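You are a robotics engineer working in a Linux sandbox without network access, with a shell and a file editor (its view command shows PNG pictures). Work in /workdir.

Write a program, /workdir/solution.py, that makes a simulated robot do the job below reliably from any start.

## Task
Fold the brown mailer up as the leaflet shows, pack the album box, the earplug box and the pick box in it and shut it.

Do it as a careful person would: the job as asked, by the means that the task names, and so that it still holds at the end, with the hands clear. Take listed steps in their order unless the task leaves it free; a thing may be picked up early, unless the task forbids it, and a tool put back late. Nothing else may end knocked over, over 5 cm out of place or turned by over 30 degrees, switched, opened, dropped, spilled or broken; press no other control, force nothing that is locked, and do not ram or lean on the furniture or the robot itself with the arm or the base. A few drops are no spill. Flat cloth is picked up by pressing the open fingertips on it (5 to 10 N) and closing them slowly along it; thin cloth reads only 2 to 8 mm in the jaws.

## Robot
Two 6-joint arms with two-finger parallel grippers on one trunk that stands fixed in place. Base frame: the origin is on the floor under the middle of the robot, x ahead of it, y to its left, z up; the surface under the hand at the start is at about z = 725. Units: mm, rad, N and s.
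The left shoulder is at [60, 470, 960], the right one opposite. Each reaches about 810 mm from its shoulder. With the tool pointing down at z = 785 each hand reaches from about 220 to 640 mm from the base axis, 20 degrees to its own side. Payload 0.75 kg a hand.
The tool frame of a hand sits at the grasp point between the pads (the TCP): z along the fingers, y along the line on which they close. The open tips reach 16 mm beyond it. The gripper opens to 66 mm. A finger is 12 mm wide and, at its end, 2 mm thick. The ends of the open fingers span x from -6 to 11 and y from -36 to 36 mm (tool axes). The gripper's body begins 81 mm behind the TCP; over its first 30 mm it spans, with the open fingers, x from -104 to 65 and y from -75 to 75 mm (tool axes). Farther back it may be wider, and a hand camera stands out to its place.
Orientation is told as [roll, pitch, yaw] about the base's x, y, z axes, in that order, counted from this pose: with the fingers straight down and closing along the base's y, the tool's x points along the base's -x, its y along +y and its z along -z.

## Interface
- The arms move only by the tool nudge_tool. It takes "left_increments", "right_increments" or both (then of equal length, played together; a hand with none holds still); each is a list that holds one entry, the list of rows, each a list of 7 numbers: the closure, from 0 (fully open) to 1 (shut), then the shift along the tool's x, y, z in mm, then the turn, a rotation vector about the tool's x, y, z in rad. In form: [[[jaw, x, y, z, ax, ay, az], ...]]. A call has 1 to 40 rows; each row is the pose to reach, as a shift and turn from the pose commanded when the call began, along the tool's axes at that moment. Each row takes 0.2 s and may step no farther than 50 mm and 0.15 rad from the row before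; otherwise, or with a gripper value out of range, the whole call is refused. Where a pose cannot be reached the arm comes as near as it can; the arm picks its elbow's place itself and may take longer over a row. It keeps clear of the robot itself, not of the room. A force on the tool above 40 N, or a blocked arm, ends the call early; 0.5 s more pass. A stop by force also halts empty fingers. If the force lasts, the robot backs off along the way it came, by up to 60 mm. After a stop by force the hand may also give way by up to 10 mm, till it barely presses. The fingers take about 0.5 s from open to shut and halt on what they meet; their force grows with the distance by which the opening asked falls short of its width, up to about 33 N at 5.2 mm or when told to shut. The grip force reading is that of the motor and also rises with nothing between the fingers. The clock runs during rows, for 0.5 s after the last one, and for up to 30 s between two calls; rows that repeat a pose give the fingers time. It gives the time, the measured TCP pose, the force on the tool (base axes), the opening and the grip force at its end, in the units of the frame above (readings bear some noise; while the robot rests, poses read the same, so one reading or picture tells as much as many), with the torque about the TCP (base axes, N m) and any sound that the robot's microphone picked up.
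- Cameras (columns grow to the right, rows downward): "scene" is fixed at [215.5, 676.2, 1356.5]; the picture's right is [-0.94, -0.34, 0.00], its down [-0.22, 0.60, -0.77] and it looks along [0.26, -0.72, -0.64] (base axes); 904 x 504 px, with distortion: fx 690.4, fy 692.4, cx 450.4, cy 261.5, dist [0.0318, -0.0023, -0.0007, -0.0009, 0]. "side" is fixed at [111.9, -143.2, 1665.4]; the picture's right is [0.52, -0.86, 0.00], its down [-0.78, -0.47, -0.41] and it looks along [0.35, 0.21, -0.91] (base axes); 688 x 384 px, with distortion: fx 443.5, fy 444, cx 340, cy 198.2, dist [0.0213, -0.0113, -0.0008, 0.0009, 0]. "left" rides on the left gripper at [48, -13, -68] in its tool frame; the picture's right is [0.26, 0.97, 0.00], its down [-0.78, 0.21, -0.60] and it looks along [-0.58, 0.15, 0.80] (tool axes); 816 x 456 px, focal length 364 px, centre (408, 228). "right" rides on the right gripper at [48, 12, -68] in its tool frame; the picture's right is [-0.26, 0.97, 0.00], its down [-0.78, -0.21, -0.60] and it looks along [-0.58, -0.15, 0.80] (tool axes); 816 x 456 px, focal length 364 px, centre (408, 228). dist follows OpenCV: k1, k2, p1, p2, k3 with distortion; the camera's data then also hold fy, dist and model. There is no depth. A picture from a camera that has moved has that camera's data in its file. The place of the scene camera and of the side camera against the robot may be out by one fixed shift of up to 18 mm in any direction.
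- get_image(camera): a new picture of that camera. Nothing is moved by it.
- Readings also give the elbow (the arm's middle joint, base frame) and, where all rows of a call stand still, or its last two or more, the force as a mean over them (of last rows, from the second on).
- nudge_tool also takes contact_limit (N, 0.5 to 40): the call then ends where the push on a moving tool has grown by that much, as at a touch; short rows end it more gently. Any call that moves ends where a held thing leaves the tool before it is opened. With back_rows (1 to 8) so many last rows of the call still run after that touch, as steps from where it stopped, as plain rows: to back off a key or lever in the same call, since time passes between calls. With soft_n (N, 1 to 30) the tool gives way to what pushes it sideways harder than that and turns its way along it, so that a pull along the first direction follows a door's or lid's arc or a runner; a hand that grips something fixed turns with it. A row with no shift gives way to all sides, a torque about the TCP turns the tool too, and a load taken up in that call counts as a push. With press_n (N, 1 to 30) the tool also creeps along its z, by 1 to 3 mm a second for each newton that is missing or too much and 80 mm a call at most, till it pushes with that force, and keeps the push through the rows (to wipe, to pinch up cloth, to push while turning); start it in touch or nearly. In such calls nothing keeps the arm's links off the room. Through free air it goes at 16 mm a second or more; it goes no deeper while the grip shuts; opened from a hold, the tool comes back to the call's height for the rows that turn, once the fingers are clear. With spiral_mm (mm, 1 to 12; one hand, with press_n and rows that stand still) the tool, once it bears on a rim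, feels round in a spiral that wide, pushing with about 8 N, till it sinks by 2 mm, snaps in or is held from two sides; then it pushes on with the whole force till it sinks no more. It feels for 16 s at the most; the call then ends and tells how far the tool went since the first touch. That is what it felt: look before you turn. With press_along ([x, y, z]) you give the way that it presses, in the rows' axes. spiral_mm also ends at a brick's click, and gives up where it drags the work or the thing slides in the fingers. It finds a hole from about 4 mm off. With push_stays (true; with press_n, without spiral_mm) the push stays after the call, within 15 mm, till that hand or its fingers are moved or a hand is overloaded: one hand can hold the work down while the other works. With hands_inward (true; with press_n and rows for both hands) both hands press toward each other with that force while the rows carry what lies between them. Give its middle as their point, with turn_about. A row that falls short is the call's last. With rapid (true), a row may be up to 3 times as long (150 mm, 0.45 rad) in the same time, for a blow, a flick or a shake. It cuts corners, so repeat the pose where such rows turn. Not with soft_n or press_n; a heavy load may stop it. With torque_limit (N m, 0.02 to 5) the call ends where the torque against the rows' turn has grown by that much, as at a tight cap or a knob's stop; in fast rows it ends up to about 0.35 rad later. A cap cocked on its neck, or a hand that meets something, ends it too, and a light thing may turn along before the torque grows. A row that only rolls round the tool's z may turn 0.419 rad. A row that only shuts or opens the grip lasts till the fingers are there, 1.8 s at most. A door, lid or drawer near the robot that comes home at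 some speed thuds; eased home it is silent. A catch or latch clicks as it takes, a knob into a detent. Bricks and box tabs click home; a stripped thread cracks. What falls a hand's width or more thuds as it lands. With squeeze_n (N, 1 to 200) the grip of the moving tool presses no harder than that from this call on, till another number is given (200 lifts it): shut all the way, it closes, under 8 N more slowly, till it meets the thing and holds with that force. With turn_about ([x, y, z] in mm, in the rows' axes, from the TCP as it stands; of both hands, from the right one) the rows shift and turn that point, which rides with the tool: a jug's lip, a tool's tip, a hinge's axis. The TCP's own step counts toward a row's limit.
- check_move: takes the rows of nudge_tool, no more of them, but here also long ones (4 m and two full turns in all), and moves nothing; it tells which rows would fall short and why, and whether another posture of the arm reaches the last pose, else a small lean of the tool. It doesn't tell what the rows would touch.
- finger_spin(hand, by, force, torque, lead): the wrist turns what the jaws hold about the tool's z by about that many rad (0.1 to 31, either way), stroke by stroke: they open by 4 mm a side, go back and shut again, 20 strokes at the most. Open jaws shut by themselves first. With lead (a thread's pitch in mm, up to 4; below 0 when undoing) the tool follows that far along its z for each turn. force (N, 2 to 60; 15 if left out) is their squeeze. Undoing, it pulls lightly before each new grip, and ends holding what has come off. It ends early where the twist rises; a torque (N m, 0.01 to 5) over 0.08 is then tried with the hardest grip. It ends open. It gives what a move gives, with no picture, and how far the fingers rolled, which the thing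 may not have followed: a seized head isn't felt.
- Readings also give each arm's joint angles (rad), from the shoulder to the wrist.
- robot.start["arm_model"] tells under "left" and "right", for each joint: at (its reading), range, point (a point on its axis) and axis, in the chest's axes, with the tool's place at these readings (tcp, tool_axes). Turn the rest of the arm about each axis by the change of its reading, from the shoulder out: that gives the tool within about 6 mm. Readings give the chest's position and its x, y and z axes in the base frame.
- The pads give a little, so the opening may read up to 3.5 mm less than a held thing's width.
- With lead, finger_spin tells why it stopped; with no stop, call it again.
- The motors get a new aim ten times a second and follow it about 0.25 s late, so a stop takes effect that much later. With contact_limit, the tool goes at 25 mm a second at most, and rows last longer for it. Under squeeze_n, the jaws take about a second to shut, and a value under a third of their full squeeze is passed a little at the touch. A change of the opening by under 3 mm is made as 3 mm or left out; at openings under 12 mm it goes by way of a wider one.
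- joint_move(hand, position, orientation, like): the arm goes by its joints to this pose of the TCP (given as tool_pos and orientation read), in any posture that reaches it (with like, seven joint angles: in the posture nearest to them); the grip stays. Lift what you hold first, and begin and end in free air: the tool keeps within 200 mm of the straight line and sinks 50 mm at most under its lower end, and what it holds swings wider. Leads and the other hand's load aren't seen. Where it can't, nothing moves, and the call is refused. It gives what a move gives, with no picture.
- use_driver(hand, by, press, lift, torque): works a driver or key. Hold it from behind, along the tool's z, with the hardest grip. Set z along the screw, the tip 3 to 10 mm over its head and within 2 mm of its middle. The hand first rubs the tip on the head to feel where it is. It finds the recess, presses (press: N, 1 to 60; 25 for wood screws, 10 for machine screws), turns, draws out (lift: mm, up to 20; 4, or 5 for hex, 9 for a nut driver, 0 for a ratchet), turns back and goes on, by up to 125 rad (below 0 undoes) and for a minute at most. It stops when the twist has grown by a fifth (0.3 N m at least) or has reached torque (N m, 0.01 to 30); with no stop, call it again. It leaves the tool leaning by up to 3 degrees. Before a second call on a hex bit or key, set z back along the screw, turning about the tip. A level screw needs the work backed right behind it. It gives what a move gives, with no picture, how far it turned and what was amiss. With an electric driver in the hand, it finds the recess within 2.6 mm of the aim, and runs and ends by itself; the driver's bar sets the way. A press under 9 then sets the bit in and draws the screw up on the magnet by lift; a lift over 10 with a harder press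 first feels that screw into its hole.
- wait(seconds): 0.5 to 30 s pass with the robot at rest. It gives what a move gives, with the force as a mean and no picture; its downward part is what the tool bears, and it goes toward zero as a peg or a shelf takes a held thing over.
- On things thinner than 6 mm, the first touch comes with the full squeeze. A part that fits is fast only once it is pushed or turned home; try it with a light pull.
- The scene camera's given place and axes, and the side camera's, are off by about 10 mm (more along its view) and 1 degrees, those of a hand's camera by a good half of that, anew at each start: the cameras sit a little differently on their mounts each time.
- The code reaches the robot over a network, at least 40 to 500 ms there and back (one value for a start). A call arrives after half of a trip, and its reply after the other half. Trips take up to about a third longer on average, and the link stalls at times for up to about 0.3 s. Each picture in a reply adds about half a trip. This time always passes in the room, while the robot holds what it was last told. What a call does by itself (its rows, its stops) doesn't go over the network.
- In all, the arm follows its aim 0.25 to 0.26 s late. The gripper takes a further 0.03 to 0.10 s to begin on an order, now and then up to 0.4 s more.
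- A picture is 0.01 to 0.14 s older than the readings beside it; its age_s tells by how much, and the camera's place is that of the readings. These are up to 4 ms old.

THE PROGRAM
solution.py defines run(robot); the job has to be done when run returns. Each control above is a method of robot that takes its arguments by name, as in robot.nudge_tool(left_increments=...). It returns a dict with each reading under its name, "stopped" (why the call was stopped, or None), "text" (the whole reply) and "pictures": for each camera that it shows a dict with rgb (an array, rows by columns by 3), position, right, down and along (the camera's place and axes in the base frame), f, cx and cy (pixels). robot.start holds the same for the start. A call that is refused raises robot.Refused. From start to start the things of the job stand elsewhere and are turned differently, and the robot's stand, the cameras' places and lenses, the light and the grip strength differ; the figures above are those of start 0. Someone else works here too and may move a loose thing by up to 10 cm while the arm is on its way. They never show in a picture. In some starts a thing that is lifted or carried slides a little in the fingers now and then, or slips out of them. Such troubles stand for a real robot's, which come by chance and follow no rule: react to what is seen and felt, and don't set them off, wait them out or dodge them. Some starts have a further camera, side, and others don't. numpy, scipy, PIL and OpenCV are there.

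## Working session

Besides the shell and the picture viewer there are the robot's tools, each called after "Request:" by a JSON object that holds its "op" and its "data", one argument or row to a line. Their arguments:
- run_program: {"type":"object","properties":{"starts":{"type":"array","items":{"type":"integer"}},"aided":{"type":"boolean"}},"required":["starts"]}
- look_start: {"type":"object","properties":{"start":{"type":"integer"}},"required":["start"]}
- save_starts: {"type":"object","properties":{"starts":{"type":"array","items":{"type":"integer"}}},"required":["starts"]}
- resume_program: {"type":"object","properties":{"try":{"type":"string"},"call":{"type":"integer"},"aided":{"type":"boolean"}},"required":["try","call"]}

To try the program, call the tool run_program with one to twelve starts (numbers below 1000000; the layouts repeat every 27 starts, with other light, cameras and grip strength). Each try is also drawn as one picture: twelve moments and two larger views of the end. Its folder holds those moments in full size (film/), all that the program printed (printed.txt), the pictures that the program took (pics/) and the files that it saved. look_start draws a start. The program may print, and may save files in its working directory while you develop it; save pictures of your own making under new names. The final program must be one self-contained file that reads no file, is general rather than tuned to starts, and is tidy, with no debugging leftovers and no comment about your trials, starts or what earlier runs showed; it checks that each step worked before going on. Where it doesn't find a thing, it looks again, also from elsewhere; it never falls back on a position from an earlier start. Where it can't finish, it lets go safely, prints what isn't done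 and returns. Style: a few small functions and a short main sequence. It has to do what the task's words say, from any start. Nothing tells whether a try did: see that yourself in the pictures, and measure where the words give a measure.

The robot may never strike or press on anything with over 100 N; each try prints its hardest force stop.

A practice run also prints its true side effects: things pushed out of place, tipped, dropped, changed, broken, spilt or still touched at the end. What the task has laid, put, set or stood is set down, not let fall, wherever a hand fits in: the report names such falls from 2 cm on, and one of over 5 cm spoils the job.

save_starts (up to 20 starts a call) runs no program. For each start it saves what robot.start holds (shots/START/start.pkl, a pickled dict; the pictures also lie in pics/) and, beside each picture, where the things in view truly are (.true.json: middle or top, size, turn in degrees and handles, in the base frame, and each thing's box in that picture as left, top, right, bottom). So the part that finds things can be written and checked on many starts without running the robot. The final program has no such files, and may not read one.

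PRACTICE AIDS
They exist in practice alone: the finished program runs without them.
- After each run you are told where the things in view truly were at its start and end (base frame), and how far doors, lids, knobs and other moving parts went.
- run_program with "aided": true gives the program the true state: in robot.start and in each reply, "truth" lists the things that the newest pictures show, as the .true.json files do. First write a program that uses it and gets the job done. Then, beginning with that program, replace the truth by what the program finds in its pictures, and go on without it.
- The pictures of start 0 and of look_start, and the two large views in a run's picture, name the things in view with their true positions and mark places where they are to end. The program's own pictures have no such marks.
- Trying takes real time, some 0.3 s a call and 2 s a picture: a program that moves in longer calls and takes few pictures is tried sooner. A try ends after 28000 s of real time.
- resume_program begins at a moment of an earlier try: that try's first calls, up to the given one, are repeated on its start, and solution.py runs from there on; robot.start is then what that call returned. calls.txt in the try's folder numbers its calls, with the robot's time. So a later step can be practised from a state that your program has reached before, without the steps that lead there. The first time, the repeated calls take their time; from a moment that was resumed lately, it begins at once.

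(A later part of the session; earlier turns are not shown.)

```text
truly, at the start (base frame, mm): brown mailer middle [274.0, 159.0, 726.0], turned -82.0 degrees; album box middle [344.0, 426.0, 733.0], turned 25.0 degrees; brown mailer inside top [278.0, 160.0, 728.0], turned -82.0 degrees; earplug box middle [398.0, -88.0, 733.0], turned 139.0 degrees; pick box middle [457.0, 394.0, 733.0], turned 153.0 degrees; brown mailer right wall top middle [295.0, 3.0, 726.0], turned to -0.0 degrees (shut 90.0, open 0.0); brown mailer right outer wall middle [290.0, 41.0, 726.0], turned to -0.0 degrees (shut 90.0, open 0.0); brown mailer right inner wall middle [300.0, -35.0, 726.0], turned to -0.0 degrees (shut 90.0, open 0.0); brown mailer right front ear middle [205.0, 48.0, 726.0], turned to -0.0 degrees (shut 90.0, open 0.0); brown mailer right back ear middle [369.0, 70.0, 726.0], turned to 0.0 degrees (shut 90.0, open 0.0); brown mailer front wall middle [190.0, 148.0, 726.0], turned to 0.0 degrees (shut 90.0, open 0.0); brown mailer left inner wall middle [248.0, 353.0, 726.0], turned to -0.0 degrees (shut 90.0, open 0.0); brown mailer back wall middle [358.0, 171.0, 726.0], turned to -0.0 degrees (shut 90.0, open 0.0); brown mailer right lid wing middle [452.0, 84.0, 726.0], turned to 0.0 degrees (shut 90.0, open 0.0); brown mailer left wall top middle [253.0, 316.0, 726.0], turned to -0.0 degrees (shut 90.0, open 0.0); brown mailer left back ear middle [342.0, 271.0, 726.0], turned to 0.0 degrees (shut 90.0, open 0.0)
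truly, at the end (base frame, mm): brown mailer left wall top middle [375.0, 80.0, 797.0], turned to 91.2 degrees (shut 90.0, open 0.0); brown mailer right wall top middle [384.0, -80.0, 797.0], turned to 90.6 degrees (shut 90.0, open 0.0); brown mailer left outer wall middle [374.0, 84.0, 762.0], turned to 89.6 degrees (shut 90.0, open 0.0); brown mailer left lid wing middle [378.0, 73.0, 770.0], turned to 88.2 degrees (shut 90.0, open 0.0); brown mailer left inner wall middle [375.0, 77.0, 763.0], turned to 89.1 degrees (shut 90.0, open 0.0); brown mailer right outer wall middle [384.0, -83.0, 762.0], turned to 89.6 degrees (shut 90.0, open 0.0); brown mailer right lid wing middle [386.0, -72.0, 770.0], turned to 88.2 degrees (shut 90.0, open 0.0); brown mailer right inner wall middle [383.0, -77.0, 763.0], turned to 89.8 degrees (shut 90.0, open 0.0); brown mailer lid middle [380.0, 0.0, 796.0], turned to 91.4 degrees (shut 90.0, open 0.0); brown mailer tuck flap middle [333.0, -2.0, 763.0], turned to 88.2 degrees (shut 90.0, open 0.0); brown mailer front wall middle [330.0, -3.0, 762.0], turned to 90.2 degrees (shut 90.0, open 0.0); brown mailer back wall middle [428.0, 3.0, 762.0], turned to 90.2 degrees (shut 90.0, open 0.0); mailer leaflet middle [697.0, 106.0, 858.0], turned -91.0 degrees
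truly, parts that move: brown mailer right wall top turns from 90 (shut) to 0 (open) degrees: -0 at the start, -0 to 98.1 on the way, 90.6 at the end; brown mailer right outer wall turns from 90 (shut) to 0 (open) degrees: -0 at the start, -0.1 to 90.3 on the way, 89.6 at the end; brown mailer right inner wall turns from 90 (shut) to 0 (open) degrees: -0 at the start, -0 to 109.3 on the way, 89.8 at the end; brown mailer right front ear turns from 90 (shut) to 0 (open) degrees: -0 at the start, -27.8 to 153 on the way, 89.4 at the end; brown mailer right back ear turns from 90 (shut) to 0 (open) degrees: 0 at the start, -68.6 to 142.5 on the way, 89.4 at the end; brown mailer front wall turns from 90 (shut) to 0 (open) degrees: 0 at the start, 0 to 148.7 on the way, 90.2 at the end; brown mailer left inner wall turns from 90 (shut) to 0 (open) degrees: -0 at the start, -0 to 109.2 on the way, 89.1 at the end; brown mailer back wall turns from 90 (shut) to 0 (open) degrees: -0 at the start, -0 to 160.5 on the way, 90.2 at the end
The mailer is folded, packed and shut.
cpu 64

start 26: the program ran to its end; ended at 1414 s after 621 calls; force stops 0; side effects: none; picture: runs/050_start26/film.png
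truly, at the start (base frame, mm): brown mailer middle [319.0, -8.0, 726.0], turned -88.0 degrees; album box middle [429.0, 226.0, 733.0], turned 101.0 degrees; brown mailer inside top [323.0, -8.0, 728.0], turned -88.0 degrees; earplug box middle [519.0, -240.0, 733.0], turned 37.0 degrees; pick box middle [536.0, 250.0, 733.0], turned -73.0 degrees; brown mailer right back ear middle [405.0, -107.0, 726.0], turned to 0.0 degrees (shut 90.0, open 0.0); brown mailer right outer wall middle [323.0, -127.0, 726.0], turned to -0.0 degrees (shut 90.0, open 0.0); brown mailer right lid wing middle [488.0, -100.0, 726.0], turned to 0.0 degrees (shut 90.0, open 0.0); brown mailer right wall top middle [324.0, -165.0, 726.0], turned to -0.0 degrees (shut 90.0, open 0.0); brown mailer back wall middle [403.0, -5.0, 726.0], turned to -0.0 degrees (shut 90.0, open 0.0); brown mailer right inner wall middle [325.0, -203.0, 726.0], turned to -0.0 degrees (shut 90.0, open 0.0); brown mailer lid middle [486.0, -2.0, 726.0], turned to -0.0 degrees (shut 90.0, open 0.0); brown mailer right front ear middle [239.0, -112.0, 726.0], turned to -0.0 degrees (shut 90.0, open 0.0); brown mailer front wall middle [235.0, -10.0, 726.0], turned to 0.0 degrees (shut 90.0, open 0.0); brown mailer left inner wall middle [313.0, 188.0, 726.0], turned to -0.0 degrees (shut 90.0, open 0.0); brown mailer tuck flap middle [565.0, 0.0, 726.0], turned to -0.0 degrees (shut 90.0, open 0.0)
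truly, at the end (base frame, mm): brown mailer left wall top middle [375.0, 87.0, 798.0], turned to 90.2 degrees (shut 90.0, open 0.0); brown mailer right wall top middle [373.0, -73.0, 798.0], turned to 89.9 degrees (shut 90.0, open 0.0); brown mailer left outer wall middle [375.0, 91.0, 762.0], turned to 89.6 degrees (shut 90.0, open 0.0); brown mailer right outer wall middle [373.0, -76.0, 762.0], turned to 89.6 degrees (shut 90.0, open 0.0); brown mailer left lid wing middle [377.0, 80.0, 770.0], turned to 88.2 degrees (shut 90.0, open 0.0); brown mailer right lid wing middle [376.0, -66.0, 770.0], turned to 88.2 degrees (shut 90.0, open 0.0); brown mailer left inner wall middle [375.0, 84.0, 763.0], turned to 90.2 degrees (shut 90.0, open 0.0); brown mailer right inner wall middle [373.0, -70.0, 763.0], turned to 90.4 degrees (shut 90.0, open 0.0); brown mailer lid middle [374.0, 7.0, 796.0], turned to 91.5 degrees (shut 90.0, open 0.0); brown mailer tuck flap middle [328.0, 8.0, 762.0], turned to 88.2 degrees (shut 90.0, open 0.0); brown mailer front wall middle [325.0, 8.0, 762.0], turned to 89.5 degrees (shut 90.0, open 0.0); brown mailer back wall middle [422.0, 7.0, 762.0], turned to 90.8 degrees (shut 90.0, open 0.0); mailer leaflet middle [740.0, -5.0, 858.0], turned -92.0 degrees
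truly, parts that move: brown mailer right back ear turns from 90 (shut) to 0 (open) degrees: 0 at the start, -60.2 to 143.9 on the way, 89.4 at the end; brown mailer right outer wall turns from 90 (shut) to 0 (open) degrees: -0 at the start, -0.1 to 90.3 on the way, 89.6 at the end; brown mailer right lid wing turns from 90 (shut) to 0 (open) degrees: 0 at the start, 0 to 99.7 on the way, 88.2 at the end; brown mailer right wall top turns from 90 (shut) to 0 (open) degrees: -0 at the start, -0 to 98 on the way, 89.9 at the end; brown mailer back wall turns from 90 (shut) to 0 (open) degrees: -0 at the start, -0 to 158.1 on the way, 90.8 at the end; brown mailer right inner wall turns from 90 (shut) to 0 (open) degrees: -0 at the start, -0.1 to 110.2 on the way, 90.4 at the end; brown mailer lid turns from 90 (shut) to 0 (open) degrees: -0 at the start, -44.3 to 91.5 on the way, 91.5 at the end; brown mailer right front ear turns from 90 (shut) to 0 (open) degrees: -0 at the start, -35.5 to 152.7 on the way, 89.4 at the end
The mailer is folded, packed and shut.
cpu 65
```

```bash
cd /workdir && ls && wc -l s2/*.py && cat s2/g_main.py
```

```text
S.pkl
S1.pkl
an1.py
an2.py
an3.py
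build.py
build2.py
chroma.py
cnt.py
cs.py
d1.py
d2.py
d3.py
d4.py
d5.py
design.py
dev.py
dry.py
dry2.py
ear.py
ed.py
fit0.py
fit1.py
fit2.py
hist.py
it.py
km.py
lib2.py
low.npy
mont.py
path_clear.py
pen.py
pen2.py
pics
pr.py
re3.py
rect.py
rect2.py
rf.pkl
rf.py
rl.py
runs
s2
s2_048
s2_049
s2_old
sat.py
scan.py
sh.py
shape.py
shots
show.py
sol_048_dev.py
solution.py
src
st.py
start0
summ.py
t1.py
t2.py
t3.py
t4.py
t5.py
t6.py
t7.py
top.py
tr.py
vw.py
wd.py
zc.py
  130 s2/a_kin.py
   65 s2/b_model.py
  157 s2/c_motion.py
  180 s2/d_vision.py
  165 s2/e_find.py
  722 s2/f_ops.py
  271 s2/g_main.py
  130 s2/z_dev.py
 1820 total


# ---------------------------------------------------------------- the job

SURVEY = [((-10, 125, 120), (-90, 0, 0)), ((-20, 130, 130), (-80, 25, 110)), ((-30, 110, 130), (-10, 0, 0)),
          ((0, 100, 130), (0, 25, 80)), ((50, 110, 130), (-120, 15, 20)), ((30, 160, 150), (-90, 12, -90))]


def find_blank(body):
    for place in OVERVIEWS:
        for arm in body.arms:
            body.jump(arm, overview(arm, place))
        body.mailer = spot(look_round(body, *body.arms), "mailer")
        if body.mailer is not None:
            body.mailer[3] = (body.mailer[3] + np.pi) % (2 * np.pi) - np.pi
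            return
    raise Failed("the blank was not found")


def calibrate_arms(body):
    """Each hand looks at the blank from several sides and touches it; tells whether all of that agrees."""
    sightings = []
    for arm in body.arms:
        park = arm.goal
        for number, (point, axes) in enumerate(SURVEY):
            arm.travel(over_mailer(arm, point, axes), 180)
            view = look(body, arm.hand)
            sightings.append((view, match_blank(view, body.mailer, (20, 10, 5, 3, 3) if number else (40, 30, 20, 10, 5, 3, 3))))
            misfit = calibrate(body, sightings)
        arm.travel(park)
    if misfit < 1.5:
        retire(*body.arms)
        press_back(body, 13)
        misfit = calibrate(body, sightings, body.arms)
        let_go(*body.arms)
    retire(*body.arms)
    share, pose, _ = fit_mailer(body, [look(body, arm.hand) for arm in body.arms], ())
    body.travel({arm: overview(arm) for arm in body.arms})
    return misfit < 1.5 and share > 0.85 and np.linalg.norm((pose - body.mailer) * [1, 1, 0, 100]) < 4


def survey(body):
    """Finds the blank, and calibrates the arms and the fixed cameras on its rim."""
    for _ in range(3):
        find_blank(body)
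        if calibrate_arms(body):
            for name in list(body.cameras):
                view = look(body, name)
                found = len(match_blank(view, body.mailer, (24, 16, 10, 5, 3, 3))[0])
                body.cameras[name] = view.c, view.R
                if found < 100:
                    del body.cameras[name]
            return
        for arm in body.arms:
            arm.errors = np.zeros(14)
    raise Failed("the cameras could not be calibrated")


def clear_room(body):
    """Sets aside the boxes that lie where the blank is to be folded."""
    find_boxes(body, BOXES)
    names = [name for name in BOXES if (work_area(body) & footprint(name, body.boxes[name])[0]).any()]
    cramped = {arm_for(body, name) for name in names if free_place(arm_for(body, name), name, hold_for(arm_for(body, name), name)) is None}
    for name in BOXES:
        if name in names or arm_for(body, name) in cramped:
            carry(body, name, way_aside)
            find_boxes(body, [name])


def stands(body, needs):
    return all(low <= body.angles.setdefault(crease, 0) <= high for crease, (low, high) in needs.items())


def require(body, needs):
    if not stands(body, needs):
        raise Failed(f"these creases did not stay folded: {list(needs)}")


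def until(body, action, lookers, needs, tries=2, anyway=False):
    """Does a step, again if need be, till the pictures show its creases at the needed angles."""
    for number in range(tries):
        if not stands(body, needs) or anyway and not number:
            action()
            retire(*lookers)
            inspect(body, lookers, needs)
    require(body, needs)


def look_again(body, creases=()):
    retire(*body.arms)
    inspect(body, body.arms, creases)


def slide_to(body, goal, take_hold, within):
    for _ in range(4):
        if np.all(abs(body.mailer - goal) < within):
            return
        drag(take_hold(body), goal)
        look_again(body)
    raise Failed("the blank could not be slid into place")


def slide_to_fold(body):
    slide_to(body, FOLDING_SITE, press_sides, (7, 15, 1, 0.05))


def lift_wall(body, wall, least):
    left, right = body.arms
    until(body, lambda: prise_ear(left, right, wall), body.arms, {(wall + " ear", 1): (12, 90)}, tries=5)
    until(body, lambda: raise_wall(left, right, wall), body.arms, {wall: (least, 100)})


def lift_back(body):
    look_again(body)
    if stands(body, {"back": (-5, 5), ("back ear", 1): (-5, 5)}):
        slide_to(body, first_site(body), press_back, (12, 25, 1, 0.1))
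    lift_wall(body, "back", 22)


def raise_lid(body):
    slide_to_fold(body)
    press_side(body.right)
    until(body, lambda: swing_lid(body.left), [body.left], {"back": (55, 110)})
    let_go(body.right)
    look_again(body)


def lift_front(body):
    lift_wall(body, "front", 42)


def stand_walls(body):
    left, right = body.arms
    slide_to_fold(body)
    press_side(right)
    until(body, lambda: overfold(left, "back"), [left], {"back": (79, 110)})
    until(body, lambda: overfold(left, "front"), [left], {"front": (74, 110)})
    let_go(right)
    look_again(body)


def fold_ears(body):
    for arm, holder in (body.arms, body.arms[::-1]):
        grip_front(holder)
        inspect(body, [arm])
        for wall in END:
            until(body, lambda: fold_ear(arm, wall), [arm], {(wall + " ear", arm.side): (18, 130)}, anyway=True)
        leave_front(holder)
        look_again(body)


def roll_wall(arm, holder):
    body = arm.body
    if ("inner", arm.side) not in body.fast:
        grip_front(holder)
        inspect(body, [arm])
        until(body, lambda: raise_side(arm, holder), [arm], {("outer", arm.side): (25, 90)})
        until(body, lambda: stand_back(arm, 85), [arm], {"back": (81, 100)})
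        roll_side(arm)
        leave_front(holder)
        retire(holder)
        leave_side(arm)
        look_again(body)


def roll_right(body):
    roll_wall(body.right, body.left)


def bend_lid(body):
    left, right = body.arms
    grip_side(right)
    inspect(body, [left], ["lid"])
    until(body, lambda: open_lid(left), [left], {"lid": (-60, -12)})
    leave_side(right)
    look_again(body)


def roll_left(body):
    roll_wall(body.left, body.right)


def pack(body):
    for name in list(BOXES)[len(BOXES) - len(body.boxes):]:
        carry(body, name, way_in)
        if not in_tray(body, name):
            find_boxes(body, [name])
            raise Failed(f"the {name} box is not in the mailer")
        del body.boxes[name]
        inspect(body, body.arms)


def fold_left_wing(body):
    left, right = body.arms
    grip_side(right)
    inspect(body, [left], ["lid"])
    until(body, lambda: bend_wing(left), [left], {WING: (50, 110)})
    leave_side(right)
    look_again(body, ["lid", WING])


def lead_wings(body):
    """Gets both of the lid's wings inside of the side walls; the right hand keeps hold of its wing."""
    left, right = body.arms
    if body.angles["lid"] < 0:
        grip_side(left)
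        inspect(body, [right], ["lid"])
        pinch_flap(right, DRIVING_HOLD)
        fold_flap(right, DRIVING_HOLD, -12, 100)
        leave_side(left)
    else:
        pinch_flap(right, DRIVING_HOLD)
    retire(left)
    inspect(body, [left], [WING])
    until(body, lambda: lead_wings_in(right, left), [left], {"lid": (36, 60), **WINGS_IN})


def fold_tuck(body):
    left, right = body.arms
    pinch_flap(left, TUCK_HOLD)
    release_flap(right, (0, 50, 25), 48)
    back_lid(right)
    fold_flap(left, TUCK_HOLD, 43, 98)
    release_flap(left, (40, 40, 110))
    leave_lid(right)
    needs = {"lid": (15, 48), "tuck": (30, 100), **WINGS_IN}
    look_again(body, needs)
    require(body, needs)


def shut(body):
    if body.angles["lid"] < 56:
        lead_wings(body)
        fold_tuck(body)
        tuck_in(*body.arms)
        look_again(body, ["lid"])
    until(body, lambda: press_top(body.left, -22, 0, 8), body.arms, {"lid": (78, 110)})


def press_seams(body):
    for arm in body.arms:
        press_top(arm, 0, 79, 12)
    look_again(body, ["lid"])
    require(body, {"lid": (78, 110)})


STAGES = [survey, clear_room, lift_back, raise_lid, lift_front, stand_walls, fold_ears, roll_right, bend_lid, roll_left,
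          pack, fold_left_wing, shut, press_seams]


def attempt(body, stage):
    """Does a stage; after a mishap it gets both hands clear, looks at all that may have moved and begins the stage again."""
    for number in range(4):
        try:
            if number and body.mailer is not None and stage is not survey:
                look_again(body, [crease for crease in body.angles if crease not in body.fast and "ear" not in str(crease)])
            stage(body)
            return True
        except (Failed, body.robot.Refused, ValueError) as problem:
            print(f"{stage.__name__}: {problem}")
            let_off(body)
    return False


def run(robot):
    body = Body(robot)
    for number, stage in enumerate(STAGES):
        if not attempt(body, stage):
            print("Not done:", ", ".join(left.__name__ for left in STAGES[number:]))
            return
    print("The mailer is folded, packed and shut.")
```

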